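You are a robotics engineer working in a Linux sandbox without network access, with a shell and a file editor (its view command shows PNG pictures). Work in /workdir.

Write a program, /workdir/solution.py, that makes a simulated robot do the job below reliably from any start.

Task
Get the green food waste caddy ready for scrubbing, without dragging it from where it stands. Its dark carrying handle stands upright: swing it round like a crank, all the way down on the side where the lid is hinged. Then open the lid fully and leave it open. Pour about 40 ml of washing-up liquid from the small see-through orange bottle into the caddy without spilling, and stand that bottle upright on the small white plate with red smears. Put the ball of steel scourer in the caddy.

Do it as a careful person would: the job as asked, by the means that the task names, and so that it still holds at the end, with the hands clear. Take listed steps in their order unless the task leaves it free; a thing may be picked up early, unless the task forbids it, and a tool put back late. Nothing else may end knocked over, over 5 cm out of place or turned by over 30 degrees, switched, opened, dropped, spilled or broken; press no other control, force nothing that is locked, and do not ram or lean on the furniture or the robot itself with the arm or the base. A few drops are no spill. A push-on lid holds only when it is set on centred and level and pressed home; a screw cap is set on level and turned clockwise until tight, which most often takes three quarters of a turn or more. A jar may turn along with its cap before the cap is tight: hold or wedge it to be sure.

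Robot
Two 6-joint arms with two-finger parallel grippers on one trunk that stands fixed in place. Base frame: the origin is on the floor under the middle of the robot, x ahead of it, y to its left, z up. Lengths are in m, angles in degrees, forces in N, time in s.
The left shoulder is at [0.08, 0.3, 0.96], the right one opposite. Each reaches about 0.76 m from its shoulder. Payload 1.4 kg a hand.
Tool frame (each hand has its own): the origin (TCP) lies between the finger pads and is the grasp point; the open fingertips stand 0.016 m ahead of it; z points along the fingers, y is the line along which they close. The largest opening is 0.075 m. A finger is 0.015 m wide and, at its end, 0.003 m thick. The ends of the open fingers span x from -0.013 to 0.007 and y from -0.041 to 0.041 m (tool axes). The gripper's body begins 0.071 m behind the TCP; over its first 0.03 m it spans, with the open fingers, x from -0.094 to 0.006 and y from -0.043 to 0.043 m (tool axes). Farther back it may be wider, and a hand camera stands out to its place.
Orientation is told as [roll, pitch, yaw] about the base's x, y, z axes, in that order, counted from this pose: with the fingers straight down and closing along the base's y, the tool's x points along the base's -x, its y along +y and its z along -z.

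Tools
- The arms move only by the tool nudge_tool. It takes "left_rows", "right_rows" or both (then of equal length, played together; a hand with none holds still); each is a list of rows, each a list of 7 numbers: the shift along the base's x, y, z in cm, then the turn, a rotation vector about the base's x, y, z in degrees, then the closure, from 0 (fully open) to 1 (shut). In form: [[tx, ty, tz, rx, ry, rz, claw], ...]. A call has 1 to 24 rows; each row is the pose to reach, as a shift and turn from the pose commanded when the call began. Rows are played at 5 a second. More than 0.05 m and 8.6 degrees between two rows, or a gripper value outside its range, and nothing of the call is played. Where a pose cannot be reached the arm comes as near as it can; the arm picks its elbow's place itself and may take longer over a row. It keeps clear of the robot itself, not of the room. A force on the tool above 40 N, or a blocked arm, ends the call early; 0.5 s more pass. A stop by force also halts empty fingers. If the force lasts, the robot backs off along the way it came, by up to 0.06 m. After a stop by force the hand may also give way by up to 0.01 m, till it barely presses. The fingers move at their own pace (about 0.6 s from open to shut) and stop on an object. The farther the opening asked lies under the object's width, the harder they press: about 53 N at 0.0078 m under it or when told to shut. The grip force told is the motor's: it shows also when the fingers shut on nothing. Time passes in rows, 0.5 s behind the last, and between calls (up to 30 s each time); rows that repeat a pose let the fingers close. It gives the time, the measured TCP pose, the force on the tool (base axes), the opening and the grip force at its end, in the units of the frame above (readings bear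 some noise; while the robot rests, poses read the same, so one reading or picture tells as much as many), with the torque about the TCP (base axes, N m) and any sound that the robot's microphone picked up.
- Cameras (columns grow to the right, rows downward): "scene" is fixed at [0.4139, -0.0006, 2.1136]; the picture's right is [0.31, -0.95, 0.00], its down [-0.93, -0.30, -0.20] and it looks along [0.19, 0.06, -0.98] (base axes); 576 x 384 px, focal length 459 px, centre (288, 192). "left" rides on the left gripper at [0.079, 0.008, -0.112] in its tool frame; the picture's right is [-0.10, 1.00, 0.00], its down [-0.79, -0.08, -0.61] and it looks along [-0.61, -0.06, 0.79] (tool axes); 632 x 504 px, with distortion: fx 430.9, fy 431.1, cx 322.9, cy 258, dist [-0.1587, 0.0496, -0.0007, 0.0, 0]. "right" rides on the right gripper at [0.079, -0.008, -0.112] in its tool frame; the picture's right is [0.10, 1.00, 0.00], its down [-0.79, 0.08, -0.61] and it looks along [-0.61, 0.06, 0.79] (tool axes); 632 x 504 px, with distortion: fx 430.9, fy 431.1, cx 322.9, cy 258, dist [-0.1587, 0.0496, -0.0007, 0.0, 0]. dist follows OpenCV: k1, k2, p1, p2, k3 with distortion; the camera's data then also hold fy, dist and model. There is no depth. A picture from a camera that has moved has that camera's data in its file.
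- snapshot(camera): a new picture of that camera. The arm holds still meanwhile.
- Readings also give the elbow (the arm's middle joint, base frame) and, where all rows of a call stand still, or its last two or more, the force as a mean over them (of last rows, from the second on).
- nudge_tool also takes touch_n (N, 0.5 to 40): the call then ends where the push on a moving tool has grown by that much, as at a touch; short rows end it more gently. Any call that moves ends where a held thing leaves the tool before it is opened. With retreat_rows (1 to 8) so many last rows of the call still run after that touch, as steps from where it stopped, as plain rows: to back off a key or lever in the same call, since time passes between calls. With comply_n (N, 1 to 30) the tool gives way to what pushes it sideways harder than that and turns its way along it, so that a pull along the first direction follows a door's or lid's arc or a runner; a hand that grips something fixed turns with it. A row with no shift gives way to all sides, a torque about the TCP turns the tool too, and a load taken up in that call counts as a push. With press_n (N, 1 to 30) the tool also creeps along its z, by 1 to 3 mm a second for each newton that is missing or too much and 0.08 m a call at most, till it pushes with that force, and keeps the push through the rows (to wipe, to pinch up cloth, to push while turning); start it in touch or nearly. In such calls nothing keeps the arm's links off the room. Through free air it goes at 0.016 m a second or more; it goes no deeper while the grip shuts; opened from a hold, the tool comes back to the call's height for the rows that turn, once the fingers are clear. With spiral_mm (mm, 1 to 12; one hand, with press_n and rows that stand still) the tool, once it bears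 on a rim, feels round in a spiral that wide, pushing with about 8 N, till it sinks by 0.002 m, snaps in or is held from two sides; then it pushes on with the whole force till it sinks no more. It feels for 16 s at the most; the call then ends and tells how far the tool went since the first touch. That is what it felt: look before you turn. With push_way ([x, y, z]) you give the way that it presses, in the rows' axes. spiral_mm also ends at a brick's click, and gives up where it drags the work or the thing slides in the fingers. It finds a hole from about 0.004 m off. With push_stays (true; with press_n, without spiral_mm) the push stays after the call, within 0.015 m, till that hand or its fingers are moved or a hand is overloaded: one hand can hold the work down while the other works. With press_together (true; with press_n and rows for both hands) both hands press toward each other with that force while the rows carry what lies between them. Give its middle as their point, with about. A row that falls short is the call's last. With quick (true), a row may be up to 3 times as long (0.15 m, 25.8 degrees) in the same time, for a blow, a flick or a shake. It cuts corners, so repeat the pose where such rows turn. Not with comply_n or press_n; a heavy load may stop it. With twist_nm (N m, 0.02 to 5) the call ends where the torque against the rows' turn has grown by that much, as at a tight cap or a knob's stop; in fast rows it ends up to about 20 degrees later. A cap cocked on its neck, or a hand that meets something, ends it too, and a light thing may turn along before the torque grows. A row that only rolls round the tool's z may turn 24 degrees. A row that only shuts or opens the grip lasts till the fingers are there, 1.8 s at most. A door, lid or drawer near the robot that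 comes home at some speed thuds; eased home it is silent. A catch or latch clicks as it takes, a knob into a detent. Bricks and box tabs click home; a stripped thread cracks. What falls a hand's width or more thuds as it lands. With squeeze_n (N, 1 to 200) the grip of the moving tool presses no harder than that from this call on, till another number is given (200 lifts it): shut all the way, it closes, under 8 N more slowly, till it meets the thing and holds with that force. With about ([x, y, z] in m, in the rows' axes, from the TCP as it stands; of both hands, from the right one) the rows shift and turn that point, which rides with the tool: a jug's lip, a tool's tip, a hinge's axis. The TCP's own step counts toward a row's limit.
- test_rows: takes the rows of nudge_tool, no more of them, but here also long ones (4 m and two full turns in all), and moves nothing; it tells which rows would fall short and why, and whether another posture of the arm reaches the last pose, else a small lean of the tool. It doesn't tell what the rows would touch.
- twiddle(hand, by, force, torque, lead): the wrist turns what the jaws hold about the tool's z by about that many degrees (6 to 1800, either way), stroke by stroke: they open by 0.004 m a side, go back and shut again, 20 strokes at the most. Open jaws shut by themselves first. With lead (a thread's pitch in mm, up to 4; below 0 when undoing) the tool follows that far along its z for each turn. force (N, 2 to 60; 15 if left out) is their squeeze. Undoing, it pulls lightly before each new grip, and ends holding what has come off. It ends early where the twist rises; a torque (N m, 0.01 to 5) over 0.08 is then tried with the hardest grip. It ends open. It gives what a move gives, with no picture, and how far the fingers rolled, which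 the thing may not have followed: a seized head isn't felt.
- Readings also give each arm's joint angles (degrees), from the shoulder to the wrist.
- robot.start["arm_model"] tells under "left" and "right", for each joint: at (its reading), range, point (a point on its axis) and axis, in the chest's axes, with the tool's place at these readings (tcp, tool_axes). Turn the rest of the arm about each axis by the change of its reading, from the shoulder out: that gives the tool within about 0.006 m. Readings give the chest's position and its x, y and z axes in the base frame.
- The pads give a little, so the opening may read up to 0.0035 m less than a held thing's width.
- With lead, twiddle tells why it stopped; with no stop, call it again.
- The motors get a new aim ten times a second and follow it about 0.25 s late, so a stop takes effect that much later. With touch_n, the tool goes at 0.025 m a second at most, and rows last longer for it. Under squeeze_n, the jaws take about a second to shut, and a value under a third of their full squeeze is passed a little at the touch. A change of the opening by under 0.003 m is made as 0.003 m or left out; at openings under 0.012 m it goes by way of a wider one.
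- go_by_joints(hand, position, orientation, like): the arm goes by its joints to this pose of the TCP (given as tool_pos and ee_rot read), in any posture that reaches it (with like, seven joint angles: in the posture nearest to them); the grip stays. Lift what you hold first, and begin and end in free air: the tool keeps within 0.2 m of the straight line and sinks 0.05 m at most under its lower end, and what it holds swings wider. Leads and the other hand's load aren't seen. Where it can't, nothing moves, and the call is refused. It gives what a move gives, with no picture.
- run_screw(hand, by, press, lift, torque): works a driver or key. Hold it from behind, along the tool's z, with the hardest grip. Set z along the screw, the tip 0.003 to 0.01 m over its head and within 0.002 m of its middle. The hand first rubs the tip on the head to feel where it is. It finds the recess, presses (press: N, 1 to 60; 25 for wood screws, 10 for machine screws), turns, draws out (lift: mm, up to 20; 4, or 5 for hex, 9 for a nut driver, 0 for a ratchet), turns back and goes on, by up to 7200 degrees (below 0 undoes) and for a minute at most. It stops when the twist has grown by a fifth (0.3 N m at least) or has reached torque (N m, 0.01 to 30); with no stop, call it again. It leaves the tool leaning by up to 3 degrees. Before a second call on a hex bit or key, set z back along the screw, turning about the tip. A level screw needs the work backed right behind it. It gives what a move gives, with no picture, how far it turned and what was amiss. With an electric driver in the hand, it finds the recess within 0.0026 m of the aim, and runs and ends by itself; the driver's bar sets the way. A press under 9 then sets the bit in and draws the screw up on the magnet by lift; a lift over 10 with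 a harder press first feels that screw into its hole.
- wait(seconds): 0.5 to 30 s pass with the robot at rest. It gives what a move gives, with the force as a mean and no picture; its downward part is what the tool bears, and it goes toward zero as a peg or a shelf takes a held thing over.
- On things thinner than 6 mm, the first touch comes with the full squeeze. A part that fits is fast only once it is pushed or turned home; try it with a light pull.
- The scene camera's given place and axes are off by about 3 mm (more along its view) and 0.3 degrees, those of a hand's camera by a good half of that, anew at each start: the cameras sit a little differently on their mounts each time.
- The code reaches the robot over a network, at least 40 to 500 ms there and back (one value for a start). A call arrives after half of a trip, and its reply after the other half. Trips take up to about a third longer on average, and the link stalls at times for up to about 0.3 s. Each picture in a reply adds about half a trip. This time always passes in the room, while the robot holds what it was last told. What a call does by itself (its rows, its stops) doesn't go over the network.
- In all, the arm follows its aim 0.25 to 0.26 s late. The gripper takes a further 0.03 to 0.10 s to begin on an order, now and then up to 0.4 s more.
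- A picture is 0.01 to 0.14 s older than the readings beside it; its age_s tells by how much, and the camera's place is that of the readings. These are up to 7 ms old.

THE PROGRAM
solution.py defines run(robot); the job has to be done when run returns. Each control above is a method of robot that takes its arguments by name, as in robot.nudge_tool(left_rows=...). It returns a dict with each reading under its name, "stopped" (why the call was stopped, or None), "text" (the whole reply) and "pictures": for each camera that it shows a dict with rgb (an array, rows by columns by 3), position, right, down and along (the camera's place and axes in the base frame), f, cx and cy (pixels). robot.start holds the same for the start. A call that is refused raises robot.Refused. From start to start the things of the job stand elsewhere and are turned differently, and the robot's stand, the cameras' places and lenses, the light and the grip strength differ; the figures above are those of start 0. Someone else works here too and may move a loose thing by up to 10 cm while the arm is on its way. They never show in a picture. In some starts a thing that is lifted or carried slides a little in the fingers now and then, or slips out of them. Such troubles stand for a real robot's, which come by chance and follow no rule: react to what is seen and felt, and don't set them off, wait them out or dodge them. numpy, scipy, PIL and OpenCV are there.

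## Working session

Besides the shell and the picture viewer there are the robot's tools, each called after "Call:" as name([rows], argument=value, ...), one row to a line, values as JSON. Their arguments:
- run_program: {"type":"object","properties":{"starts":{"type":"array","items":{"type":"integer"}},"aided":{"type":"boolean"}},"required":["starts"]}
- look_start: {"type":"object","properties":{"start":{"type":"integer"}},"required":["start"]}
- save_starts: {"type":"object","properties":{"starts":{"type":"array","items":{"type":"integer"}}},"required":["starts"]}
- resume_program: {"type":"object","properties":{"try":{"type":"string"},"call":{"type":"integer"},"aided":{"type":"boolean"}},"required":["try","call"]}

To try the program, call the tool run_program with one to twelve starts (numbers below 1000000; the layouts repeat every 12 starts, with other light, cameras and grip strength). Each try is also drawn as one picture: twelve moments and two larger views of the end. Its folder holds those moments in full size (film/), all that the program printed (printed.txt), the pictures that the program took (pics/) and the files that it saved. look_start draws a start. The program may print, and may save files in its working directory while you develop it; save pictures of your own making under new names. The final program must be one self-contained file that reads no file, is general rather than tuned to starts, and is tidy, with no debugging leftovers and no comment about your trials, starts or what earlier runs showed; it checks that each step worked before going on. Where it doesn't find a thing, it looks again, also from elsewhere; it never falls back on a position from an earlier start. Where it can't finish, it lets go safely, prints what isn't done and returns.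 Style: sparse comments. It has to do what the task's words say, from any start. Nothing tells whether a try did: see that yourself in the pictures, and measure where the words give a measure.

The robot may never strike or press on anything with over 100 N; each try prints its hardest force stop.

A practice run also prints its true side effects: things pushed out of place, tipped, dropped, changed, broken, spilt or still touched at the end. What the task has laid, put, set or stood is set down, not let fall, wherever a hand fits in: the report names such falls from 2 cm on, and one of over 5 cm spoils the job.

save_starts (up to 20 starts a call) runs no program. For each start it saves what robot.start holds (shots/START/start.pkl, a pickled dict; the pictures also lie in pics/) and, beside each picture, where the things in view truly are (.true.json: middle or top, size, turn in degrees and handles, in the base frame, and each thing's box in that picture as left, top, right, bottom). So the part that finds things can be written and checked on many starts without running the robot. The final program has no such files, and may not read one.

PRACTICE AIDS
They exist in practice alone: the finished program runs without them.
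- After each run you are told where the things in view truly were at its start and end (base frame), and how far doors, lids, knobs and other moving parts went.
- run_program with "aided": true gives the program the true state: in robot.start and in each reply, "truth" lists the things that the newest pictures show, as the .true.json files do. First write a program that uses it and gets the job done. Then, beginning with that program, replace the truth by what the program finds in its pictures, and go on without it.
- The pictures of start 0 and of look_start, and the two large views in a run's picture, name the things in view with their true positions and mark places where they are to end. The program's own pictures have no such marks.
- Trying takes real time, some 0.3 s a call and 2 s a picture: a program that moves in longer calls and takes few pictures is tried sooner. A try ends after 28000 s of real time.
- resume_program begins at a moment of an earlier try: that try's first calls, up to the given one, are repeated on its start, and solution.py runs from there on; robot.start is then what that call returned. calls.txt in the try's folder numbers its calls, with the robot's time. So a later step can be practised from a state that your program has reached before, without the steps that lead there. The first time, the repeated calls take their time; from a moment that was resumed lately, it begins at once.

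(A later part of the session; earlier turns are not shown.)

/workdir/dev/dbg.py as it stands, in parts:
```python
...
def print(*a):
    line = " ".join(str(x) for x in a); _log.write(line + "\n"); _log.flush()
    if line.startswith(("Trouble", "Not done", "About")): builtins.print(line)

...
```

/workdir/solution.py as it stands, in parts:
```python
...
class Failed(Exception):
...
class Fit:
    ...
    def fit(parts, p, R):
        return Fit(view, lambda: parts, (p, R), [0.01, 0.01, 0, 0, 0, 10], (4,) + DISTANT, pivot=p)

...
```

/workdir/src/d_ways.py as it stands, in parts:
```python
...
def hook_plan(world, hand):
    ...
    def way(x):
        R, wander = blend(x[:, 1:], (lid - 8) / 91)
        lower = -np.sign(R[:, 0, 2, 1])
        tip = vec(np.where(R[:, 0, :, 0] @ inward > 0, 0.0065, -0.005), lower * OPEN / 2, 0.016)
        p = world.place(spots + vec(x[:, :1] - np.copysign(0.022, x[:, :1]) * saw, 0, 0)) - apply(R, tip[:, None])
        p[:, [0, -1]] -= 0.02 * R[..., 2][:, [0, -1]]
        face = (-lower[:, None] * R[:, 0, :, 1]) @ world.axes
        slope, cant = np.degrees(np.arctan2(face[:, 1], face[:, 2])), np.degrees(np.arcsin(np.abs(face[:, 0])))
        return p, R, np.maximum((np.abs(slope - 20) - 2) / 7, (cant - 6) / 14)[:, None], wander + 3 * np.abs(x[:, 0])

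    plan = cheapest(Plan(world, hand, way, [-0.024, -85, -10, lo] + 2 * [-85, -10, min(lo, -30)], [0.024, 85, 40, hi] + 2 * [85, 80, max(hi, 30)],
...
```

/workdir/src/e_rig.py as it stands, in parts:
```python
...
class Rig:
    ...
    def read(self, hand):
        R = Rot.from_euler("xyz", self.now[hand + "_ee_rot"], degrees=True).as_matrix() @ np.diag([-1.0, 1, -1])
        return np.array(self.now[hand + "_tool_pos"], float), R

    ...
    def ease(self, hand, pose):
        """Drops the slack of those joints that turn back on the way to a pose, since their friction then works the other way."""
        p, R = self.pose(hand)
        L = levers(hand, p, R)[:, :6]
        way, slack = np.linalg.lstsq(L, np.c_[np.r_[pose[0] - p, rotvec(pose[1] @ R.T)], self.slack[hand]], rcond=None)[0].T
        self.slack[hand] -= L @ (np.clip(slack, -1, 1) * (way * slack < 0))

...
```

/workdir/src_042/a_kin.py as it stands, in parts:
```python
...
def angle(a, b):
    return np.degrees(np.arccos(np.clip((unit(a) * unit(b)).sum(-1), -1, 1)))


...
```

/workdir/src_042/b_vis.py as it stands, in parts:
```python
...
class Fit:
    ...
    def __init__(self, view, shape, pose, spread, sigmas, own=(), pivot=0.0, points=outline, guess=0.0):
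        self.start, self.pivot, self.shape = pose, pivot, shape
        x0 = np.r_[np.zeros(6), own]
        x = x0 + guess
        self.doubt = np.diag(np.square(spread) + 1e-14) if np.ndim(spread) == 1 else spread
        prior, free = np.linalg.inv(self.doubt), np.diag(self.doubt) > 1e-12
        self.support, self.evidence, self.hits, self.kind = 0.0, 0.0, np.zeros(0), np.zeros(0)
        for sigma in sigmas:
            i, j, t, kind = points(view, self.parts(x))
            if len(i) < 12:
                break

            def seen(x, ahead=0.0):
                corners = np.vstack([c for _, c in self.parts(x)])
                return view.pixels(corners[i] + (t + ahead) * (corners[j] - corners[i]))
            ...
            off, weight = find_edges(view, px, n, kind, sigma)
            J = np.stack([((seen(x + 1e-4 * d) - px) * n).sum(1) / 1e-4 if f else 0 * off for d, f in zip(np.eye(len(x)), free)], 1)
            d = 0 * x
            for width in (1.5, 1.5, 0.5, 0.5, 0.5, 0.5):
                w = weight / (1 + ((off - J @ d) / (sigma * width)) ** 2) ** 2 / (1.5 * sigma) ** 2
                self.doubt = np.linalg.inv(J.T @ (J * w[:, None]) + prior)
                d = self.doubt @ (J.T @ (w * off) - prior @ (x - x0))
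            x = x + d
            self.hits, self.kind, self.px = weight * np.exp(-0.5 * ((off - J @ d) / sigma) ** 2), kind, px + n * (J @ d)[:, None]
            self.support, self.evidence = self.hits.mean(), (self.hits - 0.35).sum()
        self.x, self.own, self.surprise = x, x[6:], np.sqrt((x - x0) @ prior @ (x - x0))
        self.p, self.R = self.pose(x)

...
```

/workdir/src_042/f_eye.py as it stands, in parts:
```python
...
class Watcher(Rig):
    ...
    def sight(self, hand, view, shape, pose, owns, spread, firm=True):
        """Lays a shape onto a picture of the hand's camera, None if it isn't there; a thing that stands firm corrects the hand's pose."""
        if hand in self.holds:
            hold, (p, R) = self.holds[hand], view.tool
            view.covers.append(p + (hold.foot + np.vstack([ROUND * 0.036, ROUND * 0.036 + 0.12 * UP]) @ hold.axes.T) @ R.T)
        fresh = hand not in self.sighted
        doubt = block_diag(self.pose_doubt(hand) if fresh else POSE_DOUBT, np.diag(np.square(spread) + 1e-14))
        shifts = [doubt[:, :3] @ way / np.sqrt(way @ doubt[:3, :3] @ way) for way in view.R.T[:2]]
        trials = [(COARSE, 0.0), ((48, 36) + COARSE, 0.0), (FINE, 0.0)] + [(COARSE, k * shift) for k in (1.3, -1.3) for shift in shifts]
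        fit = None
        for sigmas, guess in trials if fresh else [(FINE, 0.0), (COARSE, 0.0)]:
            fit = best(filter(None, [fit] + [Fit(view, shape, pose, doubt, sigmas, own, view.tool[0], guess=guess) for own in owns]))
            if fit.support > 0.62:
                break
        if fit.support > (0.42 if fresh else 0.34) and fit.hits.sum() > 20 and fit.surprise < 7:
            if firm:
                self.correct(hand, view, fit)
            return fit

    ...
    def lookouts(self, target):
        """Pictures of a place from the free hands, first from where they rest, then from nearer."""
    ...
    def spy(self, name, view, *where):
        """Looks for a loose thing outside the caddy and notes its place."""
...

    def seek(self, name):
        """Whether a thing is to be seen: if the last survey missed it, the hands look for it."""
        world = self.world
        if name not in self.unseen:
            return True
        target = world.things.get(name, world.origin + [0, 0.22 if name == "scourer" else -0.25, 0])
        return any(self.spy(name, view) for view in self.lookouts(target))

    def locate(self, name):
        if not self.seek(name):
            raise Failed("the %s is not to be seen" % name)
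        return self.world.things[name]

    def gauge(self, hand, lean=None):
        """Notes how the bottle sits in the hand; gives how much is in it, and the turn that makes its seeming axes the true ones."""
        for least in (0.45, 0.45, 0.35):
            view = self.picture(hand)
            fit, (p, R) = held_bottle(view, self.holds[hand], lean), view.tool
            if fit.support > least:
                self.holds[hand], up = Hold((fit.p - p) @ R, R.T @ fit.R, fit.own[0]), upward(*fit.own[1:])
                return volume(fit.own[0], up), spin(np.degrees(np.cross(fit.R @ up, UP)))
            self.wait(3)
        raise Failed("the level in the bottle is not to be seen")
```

Call:
run_program(starts=[72,102,114,108,84,100,113,94], aided=true)

```text
start 72: the program ran to its end; ended at 76 s after 64 calls; force stops 0; side effects: none; picture: runs/044_start72/film.png
truly, at the start (base frame, m): food waste caddy handle middle [0.691, 0.137, 1.105], turned to 0.0 degrees (shut -94.0, open 94.0); food waste caddy lid middle [0.69, 0.136, 1.065], turned to -0.0 degrees (shut 0.0, open 108.0); washing-up liquid bottle middle [0.638, -0.152, 0.969], turned 17.0 degrees; side plate middle [0.454, -0.181, 0.91], turned 5.0 degrees; steel scourer middle [0.516, 0.335, 0.912], turned 87.0 degrees; right pan cupboard door middle [0.402, 0.116, 0.51], turned to 0.0 degrees (shut 0.0, open 108.0); crumpled paper towel middle [0.751, -0.267, 0.918], its own corners [[0.705, -0.213, 0.9], [0.807, -0.304, 0.892], [0.825, -0.269, 0.9], [0.715, -0.204, 0.902]], 55% lying open
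truly, at the end (base frame, m): food waste caddy handle middle [0.738, 0.194, 1.025], turned to -94.0 degrees (shut -94.0, open 94.0); food waste caddy lid middle [0.752, 0.213, 1.126], turned to 108.0 degrees (shut 0.0, open 108.0); washing-up liquid bottle middle [0.638, -0.152, 0.969], turned 17.0 degrees; food waste caddy middle [0.69, 0.137, 0.979], turned -39.0 degrees; side plate middle [0.454, -0.181, 0.91], turned 5.0 degrees; steel scourer middle [0.516, 0.335, 0.912], turned 87.0 degrees
truly, parts that move: food waste caddy handle turns from -94 (shut) to 94 (open) degrees: 0 at the start, -94 to 0 on the way, -94 at the end; food waste caddy lid turns from 0 (shut) to 108 (open) degrees: -0 at the start, -0 to 108 on the way, 108 at the end; right pan cupboard door turns from 0 (shut) to 108 (open) degrees: 0 at the start, 0 to 0 on the way, 0 at the end; soap pump slides from 0 (shut) to 9 (open) mm: -0 at the start, -0 to -0 on the way, -0 at the end

start 102: the program ran to its end; ended at 93 s after 67 calls; force stops 0; side effects: none; picture: runs/044_start102/film.png
truly, at the start (base frame, m): food waste caddy handle middle [0.634, -0.008, 1.105], turned to 0.0 degrees (shut -94.0, open 94.0); food waste caddy lid middle [0.633, -0.009, 1.065], turned to -0.0 degrees (shut 0.0, open 108.0); washing-up liquid bottle middle [0.814, -0.249, 0.969], turned 101.0 degrees; food waste caddy middle [0.634, -0.008, 0.979], turned -54.0 degrees; side plate middle [0.597, -0.284, 0.91], turned -103.0 degrees; steel scourer middle [0.584, 0.192, 0.912], turned 19.0 degrees; left pan cupboard door middle [0.552, 0.434, 0.51], turned to 0.0 degrees (shut 0.0, open 108.0)
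truly, at the end (base frame, m): food waste caddy handle middle [0.694, 0.036, 1.025], turned to -94.0 degrees (shut -94.0, open 94.0); food waste caddy lid middle [0.712, 0.05, 1.126], turned to 108.0 degrees (shut 0.0, open 108.0); washing-up liquid bottle middle [0.814, -0.249, 0.969], turned 101.0 degrees; food waste caddy middle [0.633, -0.008, 0.979], turned -53.0 degrees; side plate middle [0.597, -0.284, 0.91], turned -103.0 degrees; steel scourer middle [0.584, 0.192, 0.912], turned 19.0 degrees
truly, parts that move: food waste caddy handle turns from -94 (shut) to 94 (open) degrees: 0 at the start, -94 to 0 on the way, -94 at the end; food waste caddy lid turns from 0 (shut) to 108 (open) degrees: -0 at the start, -0 to 108 on the way, 108 at the end; left pan cupboard door turns from 0 (shut) to 108 (open) degrees: 0 at the start, 0 to 0 on the way, 0 at the end; soap pump slides from 0 (shut) to 9 (open) mm: -0 at the start, -0 to -0 on the way, -0 at the end

start 114: the program ran to its end; ended at 92 s after 67 calls; force stops 0; side effects: none; picture: runs/044_start114/film.png
truly, at the start (base frame, m): food waste caddy handle middle [0.634, -0.008, 1.105], turned to 0.0 degrees (shut -94.0, open 94.0); food waste caddy lid middle [0.633, -0.009, 1.065], turned to -0.0 degrees (shut 0.0, open 108.0); washing-up liquid bottle middle [0.814, -0.249, 0.969], turned 101.0 degrees; food waste caddy middle [0.634, -0.008, 0.979], turned -54.0 degrees; side plate middle [0.597, -0.284, 0.91], turned -103.0 degrees; steel scourer middle [0.584, 0.192, 0.912], turned 19.0 degrees; left pan cupboard door middle [0.552, 0.434, 0.51], turned to 0.0 degrees (shut 0.0, open 108.0)
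truly, at the end (base frame, m): food waste caddy handle middle [0.695, 0.035, 1.025], turned to -94.0 degrees (shut -94.0, open 94.0); food waste caddy lid middle [0.713, 0.049, 1.126], turned to 108.0 degrees (shut 0.0, open 108.0); washing-up liquid bottle middle [0.814, -0.249, 0.969], turned 101.0 degrees; food waste caddy middle [0.633, -0.008, 0.979], turned -54.0 degrees; side plate middle [0.597, -0.284, 0.91], turned -103.0 degrees; steel scourer middle [0.584, 0.192, 0.912], turned 19.0 degrees
truly, parts that move: food waste caddy handle turns from -94 (shut) to 94 (open) degrees: 0 at the start, -94 to 0 on the way, -94 at the end; food waste caddy lid turns from 0 (shut) to 108 (open) degrees: -0 at the start, -0 to 108 on the way, 108 at the end; left pan cupboard door turns from 0 (shut) to 108 (open) degrees: 0 at the start, 0 to 0 on the way, 0 at the end; soap pump slides from 0 (shut) to 9 (open) mm: -0 at the start, -0 to -0 on the way, -0 at the end

start 108: the program ran to its end; ended at 104 s after 69 calls; force stops 0; side effects: none; picture: runs/044_start108/film.png
truly, at the start (base frame, m): food waste caddy handle middle [0.691, 0.137, 1.105], turned to 0.0 degrees (shut -94.0, open 94.0); food waste caddy lid middle [0.69, 0.136, 1.065], turned to -0.0 degrees (shut 0.0, open 108.0); washing-up liquid bottle middle [0.638, -0.152, 0.969], turned 17.0 degrees; side plate middle [0.454, -0.181, 0.91], turned 5.0 degrees; steel scourer middle [0.516, 0.335, 0.912], turned 87.0 degrees; right pan cupboard door middle [0.402, 0.116, 0.51], turned to 0.0 degrees (shut 0.0, open 108.0); crumpled paper towel middle [0.751, -0.267, 0.918], its own corners [[0.705, -0.213, 0.9], [0.807, -0.304, 0.892], [0.825, -0.269,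 0.9], [0.715, -0.204, 0.902]], 55% lying open
truly, at the end (base frame, m): food waste caddy handle middle [0.738, 0.197, 1.024], turned to -94.0 degrees (shut -94.0, open 94.0); food waste caddy lid middle [0.752, 0.216, 1.125], turned to 108.0 degrees (shut 0.0, open 108.0); washing-up liquid bottle middle [0.638, -0.152, 0.969], turned 17.0 degrees; food waste caddy middle [0.691, 0.138, 0.979], turned -38.0 degrees; side plate middle [0.454, -0.181, 0.91], turned 5.0 degrees; steel scourer middle [0.516, 0.335, 0.912], turned 87.0 degrees
truly, parts that move: food waste caddy handle turns from -94 (shut) to 94 (open) degrees: 0 at the start, -94 to 0 on the way, -94 at the end; food waste caddy lid turns from 0 (shut) to 108 (open) degrees: -0 at the start, -0 to 108 on the way, 108 at the end; right pan cupboard door turns from 0 (shut) to 108 (open) degrees: 0 at the start, 0 to 0 on the way, 0 at the end; soap pump slides from 0 (shut) to 9 (open) mm: -0 at the start, -0 to -0 on the way, -0 at the end

start 84: the program ran to its end; ended at 98 s after 70 calls; force stops 0; side effects: none; picture: runs/044_start84/film.png
truly, at the start (base frame, m): food waste caddy handle middle [0.691, 0.137, 1.105], turned to 0.0 degrees (shut -94.0, open 94.0); food waste caddy lid middle [0.69, 0.136, 1.065], turned to -0.0 degrees (shut 0.0, open 108.0); washing-up liquid bottle middle [0.638, -0.152, 0.969], turned 17.0 degrees; food waste caddy middle [0.691, 0.137, 0.979], turned -39.0 degrees; side plate middle [0.454, -0.181, 0.91], turned 5.0 degrees; steel scourer middle [0.516, 0.335, 0.912], turned 87.0 degrees; right pan cupboard door middle [0.402, 0.116, 0.51], turned to 0.0 degrees (shut 0.0, open 108.0); crumpled paper towel middle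 [0.751, -0.267, 0.918], its own corners [[0.705, -0.213, 0.9], [0.807, -0.304, 0.892], [0.825, -0.269, 0.9], [0.715, -0.204, 0.902]], 55% lying open
truly, at the end (base frame, m): food waste caddy handle middle [0.738, 0.195, 1.025], turned to -94.0 degrees (shut -94.0, open 94.0); food waste caddy lid middle [0.752, 0.213, 1.126], turned to 108.0 degrees (shut 0.0, open 108.0); washing-up liquid bottle middle [0.638, -0.152, 0.969], turned 17.0 degrees; food waste caddy middle [0.691, 0.137, 0.979], turned -39.0 degrees; side plate middle [0.454, -0.181, 0.91], turned 5.0 degrees; steel scourer middle [0.516, 0.335, 0.912], turned 87.0 degrees
truly, parts that move: food waste caddy handle turns from -94 (shut) to 94 (open) degrees: 0 at the start, -94 to 0 on the way, -94 at the end; food waste caddy lid turns from 0 (shut) to 108 (open) degrees: -0 at the start, -0 to 108 on the way, 108 at the end; right pan cupboard door turns from 0 (shut) to 108 (open) degrees: 0 at the start, 0 to 0 on the way, 0 at the end; soap pump slides from 0 (shut) to 9 (open) mm: -0 at the start, -0 to -0 on the way, -0 at the end

start 100: the program ran to its end; ended at 86 s after 65 calls; force stops 0; side effects: none; picture: runs/044_start100/film.png
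truly, at the start (base frame, m): food waste caddy handle middle [0.597, -0.001, 1.105], turned to 0.0 degrees (shut -94.0, open 94.0); food waste caddy lid middle [0.596, 0.001, 1.065], turned to -0.0 degrees (shut 0.0, open 108.0); washing-up liquid bottle middle [0.643, -0.289, 0.969], turned -4.0 degrees; side plate middle [0.448, -0.252, 0.91], turned 177.0 degrees; steel scourer middle [0.501, 0.257, 0.912], turned 18.0 degrees; left pan cupboard door middle [0.402, 0.484, 0.51], turned to 0.0 degrees (shut 0.0, open 108.0)
truly, at the end (base frame, m): food waste caddy handle middle [0.661, -0.034, 1.025], turned to -94.0 degrees (shut -94.0, open 94.0); food waste caddy lid middle [0.683, -0.042, 1.126], turned to 108.0 degrees (shut 0.0, open 108.0); washing-up liquid bottle middle [0.643, -0.289, 0.969], turned -4.0 degrees; food waste caddy middle [0.593, -0.004, 0.979], turned -113.0 degrees; side plate middle [0.448, -0.252, 0.91], turned 177.0 degrees; steel scourer middle [0.501, 0.257, 0.912], turned 18.0 degrees
truly, parts that move: food waste caddy handle turns from -94 (shut) to 94 (open) degrees: 0 at the start, -94 to 0 on the way, -94 at the end; food waste caddy lid turns from 0 (shut) to 108 (open) degrees: -0 at the start, -0 to 108 on the way, 108 at the end; left pan cupboard door turns from 0 (shut) to 108 (open) degrees: 0 at the start, 0 to 0 on the way, 0 at the end; soap pump slides from 0 (shut) to 9 (open) mm: -0 at the start, -0 to -0 on the way, -0 at the end

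start 113: the program ran to its end; ended at 71 s after 61 calls; force stops 0; side effects: none; picture: runs/044_start113/film.png
truly, at the start (base frame, m): food waste caddy handle middle [0.515, 0.024, 1.105], turned to 0.0 degrees (shut -94.0, open 94.0); food waste caddy lid middle [0.516, 0.025, 1.065], turned to -0.0 degrees (shut 0.0, open 108.0); washing-up liquid bottle middle [0.588, -0.332, 0.969], turned 103.0 degrees; food waste caddy middle [0.516, 0.024, 0.979], turned 177.0 degrees; side plate middle [0.43, -0.3, 0.91], turned -90.0 degrees; steel scourer middle [0.395, 0.235, 0.912], turned 93.0 degrees
truly, at the end (base frame, m): food waste caddy handle middle [0.511, -0.05, 1.025], turned to -94.0 degrees (shut -94.0, open 94.0); food waste caddy lid middle [0.51, -0.073, 1.126], turned to 108.0 degrees (shut 0.0, open 108.0); washing-up liquid bottle middle [0.588, -0.332, 0.969], turned 103.0 degrees; food waste caddy middle [0.516, 0.025, 0.979], turned 176.0 degrees; side plate middle [0.43, -0.3, 0.91], turned -90.0 degrees; steel scourer middle [0.395, 0.235, 0.912], turned 93.0 degrees
truly, parts that move: food waste caddy handle turns from -94 (shut) to 94 (open) degrees: 0 at the start, -94 to 0 on the way, -94 at the end; food waste caddy lid turns from 0 (shut) to 108 (open) degrees: -0 at the start, -0 to 108 on the way, 108 at the end; soap pump slides from 0 (shut) to 9 (open) mm: -0 at the start, -0 to -0 on the way, -0 at the end

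start 94: the program ran to its end; ended at 100 s after 68 calls; force stops 0; side effects: none; picture: runs/044_start94/film.png
truly, at the start (base frame, m): food waste caddy handle middle [0.504, 0.094, 1.105], turned to 0.0 degrees (shut -94.0, open 94.0); food waste caddy lid middle [0.505, 0.095, 1.065], turned to -0.0 degrees (shut 0.0, open 108.0); washing-up liquid bottle middle [0.599, -0.195, 0.969], turned 159.0 degrees; food waste caddy middle [0.505, 0.094, 0.979], turned 163.0 degrees; side plate middle [0.43, -0.2, 0.91], turned -90.0 degrees; steel scourer middle [0.48, 0.323, 0.912], turned 57.0 degrees
truly, at the end (base frame, m): food waste caddy handle middle [0.482, 0.023, 1.025], turned to -94.0 degrees (shut -94.0, open 94.0); food waste caddy lid middle [0.476, 0.001, 1.126], turned to 108.0 degrees (shut 0.0, open 108.0); washing-up liquid bottle middle [0.599, -0.195, 0.969], turned 159.0 degrees; food waste caddy middle [0.504, 0.095, 0.979], turned 163.0 degrees; side plate middle [0.43, -0.2, 0.91], turned -90.0 degrees; steel scourer middle [0.48, 0.323, 0.912], turned 57.0 degrees
truly, parts that move: food waste caddy handle turns from -94 (shut) to 94 (open) degrees: 0 at the start, -94 to 0 on the way, -94 at the end; food waste caddy lid turns from 0 (shut) to 108 (open) degrees: -0 at the start, -0 to 108 on the way, 108 at the end; soap pump slides from 0 (shut) to 9 (open) mm: -0 at the start, -0 to -0 on the way, -0 at the end
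```

```bash
cd /workdir && python t13.py '044*' | cut -c1-200; grep -c heard runs/044*/log.txt | tr '\n' ' '; cp -r src src_044
awk "/snap left #12\$/,/snap left #16\$/" runs/044_start100/moves.txt | grep -v "true\|snap" | cut -d' ' -f2,5- | cut -c1-170 | head -0;  grep -v "glance" runs/044_start100/log.txt | sed -n '9,22p' | sed 's/ sd \[.*//' | cut -c1-150
```

```text
044 100 L4 
   yaw  -7 slope 19 cant  -3 |  0° x  0 r144 z-6.4 ( 1) |  8° x -0 r143 z-1.0 ( 0) | 10° x  1 r134 z 1.9 ( 1) | 35° x -0 r137 z-0.4 ( 1) | 70° x  2 r137 z 3.8 ( 4) |
044 102 L6 
   yaw  64 slope 22 cant  -5 |  0° x -1 r143 z-9.9 ( 0) | 10° x -0 r145 z-0.3 ( 1) | 12° x  2 r135 z-2.3 ( 2) |
044 108 L0 
   yaw  60 slope 21 cant  -5 |  0° x  4 r143 z-5.8 ( 2) |  8° x  0 r144 z-0.2 ( 1) |  9° x  2 r135 z-2.9 ( 2) | 32° x  1 r132 z-0.1 ( 1) | 68° x  5 r135 z 0.0 ( 2) |
044 113 L5 
   yaw -48 slope 19 cant   1 |  0° x -1 r144 z-6.1 ( 1) |  9° x -1 r143 z-0.4 ( 1) | 11° x  0 r132 z-1.7 ( 1) | 32° x  1 r134 z-0.0 ( 3) | 70° x  1 r135 z 1.1 ( 4) |
044 114 L6 
   yaw  68 slope 20 cant  -5 |  0° x -1 r143 z-5.7 ( 1) |  9° x  2 r144 z-0.6 ( 2) | 10° x  1 r133 z-2.4 ( 2) | 34° x -1 r133 z-0.1 ( 0) | 70° x  0 r134 z-0.5 ( 1) |
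044 72 L0 
   yaw  61 slope 22 cant  -4 |  0° x  0 r143 z-8.0 ( 2) |  9° x -3 r145 z 0.1 ( 1) | 12° x -1 r135 z-2.6 ( 2) | 33° x -1 r134 z-0.2 ( 1) | 69° x -2 r139 z-0.3 ( 1) |
044 84 L0 
   yaw  62 slope 21 cant  -4 |  0° x -2 r143 z-7.2 ( 2) |  8° x -4 r144 z-0.6 ( 1) | 11° x -5 r136 z-2.1 ( 2) | 32° x -5 r137 z-0.2 ( 2) | 69° x -6 r135 z-0.2 ( 2) |
044 94 L10 
   yaw -66 slope 21 cant   4 |  0° x  2 r142 z-7.2 ( 1) |  8° x -0 r145 z-0.4 ( 0) | 11° x  0 r132 z-2.4 ( 2) | 32° x -1 r134 z-0.3 ( 1) | 69° x -1 r133 z-0.5 ( 1) |
runs/044_start100/log.txt:0 runs/044_start102/log.txt:0 runs/044_start108/log.txt:0 runs/044_start113/log.txt:0 runs/044_start114/log.txt:0 runs/044_start72/log.txt:0 runs/044_start84/log.txt:0 runs/044_start94/log.txt:0 #8 t30 survey sup 0.88 cad [599.4  -4.2] yaw -118.4 own [93.2  1.2]
plans: hook l 0.00; hook l 0.00; hook r 0.00; hook r 0.00
#9 t40 l cad ok sup 0.57 n 133 surp 0.7 x [1.4 2.4 1.2 0.7 0.  0.2] own [93.2  0. ]
#10 t46 l cad ok sup 0.56 n 138 surp 0.7 x [1.6 1.8 0.6 0.1 0.  0.2] own [93.2  0. ]
#11 t51 l cad ok sup 0.60 n 122 surp 0.3 x [-0.2  0.5  0.5  0.   0.2 -0. ] own [93.2  0. ]
#12 t52 l cad ok sup 0.60 n 120 surp 0.3 x [ 0.7 -0.4  0.2 -0.   0.1 -0.1] own [93.2  0. ]
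#13 t58 l cad ok sup 0.62 n 113 surp 0.2 x [-0.3  0.4  0.8  0.  -0.  -0. ] own [93.2  8.2]
#14 t63 l cad ok sup 0.54 n 105 surp 1.8 x [ 0.4 -0.8 -0.2 -0.4  0.3  0. ] own [93.2 10.3]
#15 t69 l cad ok sup 0.79 n 185 surp 1.6 x [ 0.5  0.4 -0.8 -0.8  0.7  0.9] own [93.2 35.2]
#16 t76 l cad ok sup 0.82 n 88 surp 1.7 x [-3.7  2.5  0.2 -0.1  0.8  0.8] own [93.2 69.7]
#17 t86 survey sup 0.75 cad [595.8  -8.1] yaw -113.1 own [ 94.4 106.6]
```

```bash
cd /workdir && grep -v "glance" runs/044_start102/log.txt | sed -n '14,22p' | sed 's/ sd \[.*//' | cut -c1-150; python - <<'E'
p='src/d_ways.py'; s=open(p).read()
old="        return p, R, np.maximum((np.abs(slope - 20) - 2) / 7, (cant - 6) / 14)[:, None], wander + 3 * np.abs(x[:, 0])\n"
new="""        head_on = np.maximum(45 - angle(R[:, 0, :, 2], inward), 0) / 300
        return p, R, np.maximum((np.abs(slope - 20) - 2) / 7, (cant - 6) / 14)[:, None], wander + head_on + 3 * np.abs(x[:, 0])
"""
assert old in s
open(p,'w').write(s.replace(old,new))
E
sed -n '/^def hook_plan/,/^def pinch_plan/p' src/d_ways.py | head -8
```

```text
#12 t56 l cad ok sup 0.71 n 117 surp 0.3 x [ 0.1  0.1  0.8 -0.  -0.   0.1] own [93.9  0. ]
#13 t63 l cad ok sup 0.84 n 106 surp 0.9 x [-0.2  0.9 -0.6  0.3 -0.1  0.7] own [93.9  9.6]
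#14 t67 l cad ok sup 0.89 n 104 surp 1.0 x [-0.5  2.1 -1.5  0.4 -0.1  0.5] own [93.9 11.9]
#15 t73 l cad ok sup 0.74 n 58 surp 0.6 x [ 0.3  0.9 -2.   0.2  0.1  0.1] own [ 93.9 108. ]
#16 t81 l cad ok sup 0.96 n 132 surp 1.1 x [ 1.6 -1.2 -1.6 -0.2 -0.2  0.8] own [93.9 68.5]
#17 t92 survey sup 0.70 cad [638.9  -7.4] yaw -53.6 own [ 94.6 106. ]
def hook_plan(world, hand):
    """The lower fingertip of the open hand goes under the lid's tab, lifts, works farther in and swings the lid over.

    It works in with a sawing stroke along the tab, since the friction of a straight push is enough to tip the caddy.
    """
    radius, lift, saw = np.array(HOOK_STEPS).T
    lid = np.maximum.accumulate(np.maximum(lift, 0))
    spots = HINGE + apply(swing(lift), vec(0, -radius, 0))
```

```bash
cd /workdir && python dev/mont.py 3 0.6 runs/044_start102/fit01[456]_lcad.jpg && sed -i 's|    It works in with a sawing stroke along the tab, since the friction of a straight push is enough to tip the caddy.|    It works in slantwise, with a sawing stroke along the tab, since the friction of a straight push is enough to tip the caddy.|' src/d_ways.py && awk "/snap left #14\$/,/snap left #15\$/" runs/044_start102/moves.txt | grep -v "snap" | cut -c1-210
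```

```text
   true food waste caddy {'centre': [0.694, 0.036, 1.025], 'moves': 'turns', 'axis': [0.59, -0.8, 0.0], 'pivot': [0.633, -0.008, 1.03], 'now': -94.0, 'shut_open': [-94.0, 94.0]}
   true food waste caddy {'centre': [0.634, -0.007, 1.079], 'moves': 'turns', 'axis': [-0.59, 0.8, 0.0], 'pivot': [0.69, 0.034, 1.059], 'now': 11.2, 'shut_open': [0.0, 108.0]}
   true food waste caddy {'centre': [0.633, -0.008, 0.979], 'yaw': -54.0, 'tilt': 0, 'foot_top_z': [0.9, 1.058]}
50 69.3 nudge_tool l n4 cmd [ 580.  -17. 1164.] [-23.6   1.8  58.7] read [ 580.  -24. 1147.] [-24.4   3.3  59.2] F [-2.5, 1.2, -4.5] gap 75.0
51 70.5 nudge_tool l n1 cmd [ 580.  -17. 1170.] [-23.6   1.8  58.7] read [ 580.  -24. 1152.] [-24.3   3.4  59.3] F [-3.7, 1.1, -5.3] gap 75.0
52 72.0 nudge_tool l n4 cmd [ 589.   -7. 1191.] [-22.2   0.9  53.5] read [ 589.  -11. 1181.] [-22.7   2.   54.2] F [-4.8, 2.4, -4.6] gap 75.0
53 73.1 nudge_tool l n1 cmd [ 588.  -10. 1184.] [-22.2   0.9  53.5] read [ 589.  -11. 1182.] [-22.6   1.5  53.9] F [4.0, -3.6, 3.3] gap 75.0
```

View /workdir/m.png

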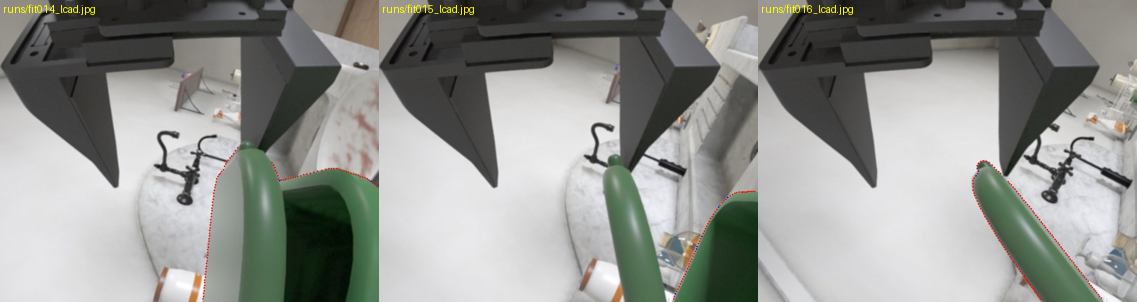

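```bash
cd /workdir && python - <<'E'
p='src/f_eye.py'; s=open(p).read()
s=s.replace("            if fit.support > 0.62:\n                break","            if firm and fit.support > 0.62:\n                break")
a=s.index("    def seek(self, name):"); b=s.index("    def gauge(")
s=s[:a]+'''    def locate(self, name):
        """The place of a thing; if the last survey missed it, the hands look for it."""
        world = self.world
        target = world.things.get(name, world.origin + [0, 0.22 if name == "scourer" else -0.25, 0])
        if name in self.unseen and not any(self.spy(name, view) for view in self.lookouts(target)):
            raise Failed("the %s is not to be seen" % name)
        return world.things[name]

'''+s[b:]
open(p,'w').write(s)
E
grep -n "seek" src/*.py dev/dbg.py; cat src/*.py > solution.py; python - <<'E'
import ast,re,collections
src=open('/workdir/solution.py').read(); t=ast.parse(src)
names=collections.Counter(re.findall(r'\w+',src))
defs=set()
for n in ast.walk(t):
    if isinstance(n,(ast.FunctionDef,ast.ClassDef)): defs.add(n.name)
    elif isinstance(n,ast.Name) and isinstance(n.ctx,ast.Store): defs.add(n.id)
    elif isinstance(n,ast.Attribute) and isinstance(n.ctx,ast.Store): defs.add(n.attr)
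print('once:',[d for d in defs if names[d]==1])
for f in ast.walk(t):
    if isinstance(f,ast.FunctionDef):
        st={n.id for n in ast.walk(f) if isinstance(n,ast.Name) and isinstance(n.ctx,ast.Store)}|{a.arg for a in f.args.args}
        ld={n.id for n in ast.walk(f) if isinstance(n,ast.Name) and isinstance(n.ctx,ast.Load)}
        u=st-ld-{'_','self'}
        if u: print(f.name,u)
sa={n.attr for n in ast.walk(t) if isinstance(n,ast.Attribute) and isinstance(n.ctx,ast.Store)}-{n.attr for n in ast.walk(t) if isinstance(n,ast.Attribute) and isinstance(n.ctx,ast.Load)}
print('attrs never read',sa); print('max line',max(map(len,src.split('\n'))), 'lines', src.count('\n'))
E
grep -n "open(\|print(" solution.py
```

```text
once: []
attrs never read {'kind', 'px'}
max line 163 lines 1724
1688:            print("Trouble:", trouble)
1723:        print("Not done:", what)
1724:    print("About %.0f ml poured." % job.poured)
```

```bash
cd /workdir && python - <<'E'
p='src/b_vis.py'; s=open(p).read()
a="self.support, self.evidence, self.hits, self.kind = 0.0, 0.0, np.zeros(0), np.zeros(0)"
b="self.hits, self.kind, self.px = weight * np.exp(-0.5 * ((off - J @ d) / sigma) ** 2), kind, px + n * (J @ d)[:, None]"
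assert a in s and b in s
s=s.replace(a,"self.support, self.evidence, self.hits = 0.0, 0.0, np.zeros(0)").replace(b,"self.hits = weight * np.exp(-0.5 * ((off - J @ d) / sigma) ** 2)")
open(p,'w').write(s)
E
cat src/*.py > solution.py && python -c "import solution" && cp -r src src_045 && cp solution.py final_045.py && md5sum solution.py
```

```text
79998cd7ea3885ac1aa32df24e2d42ce  solution.py
```

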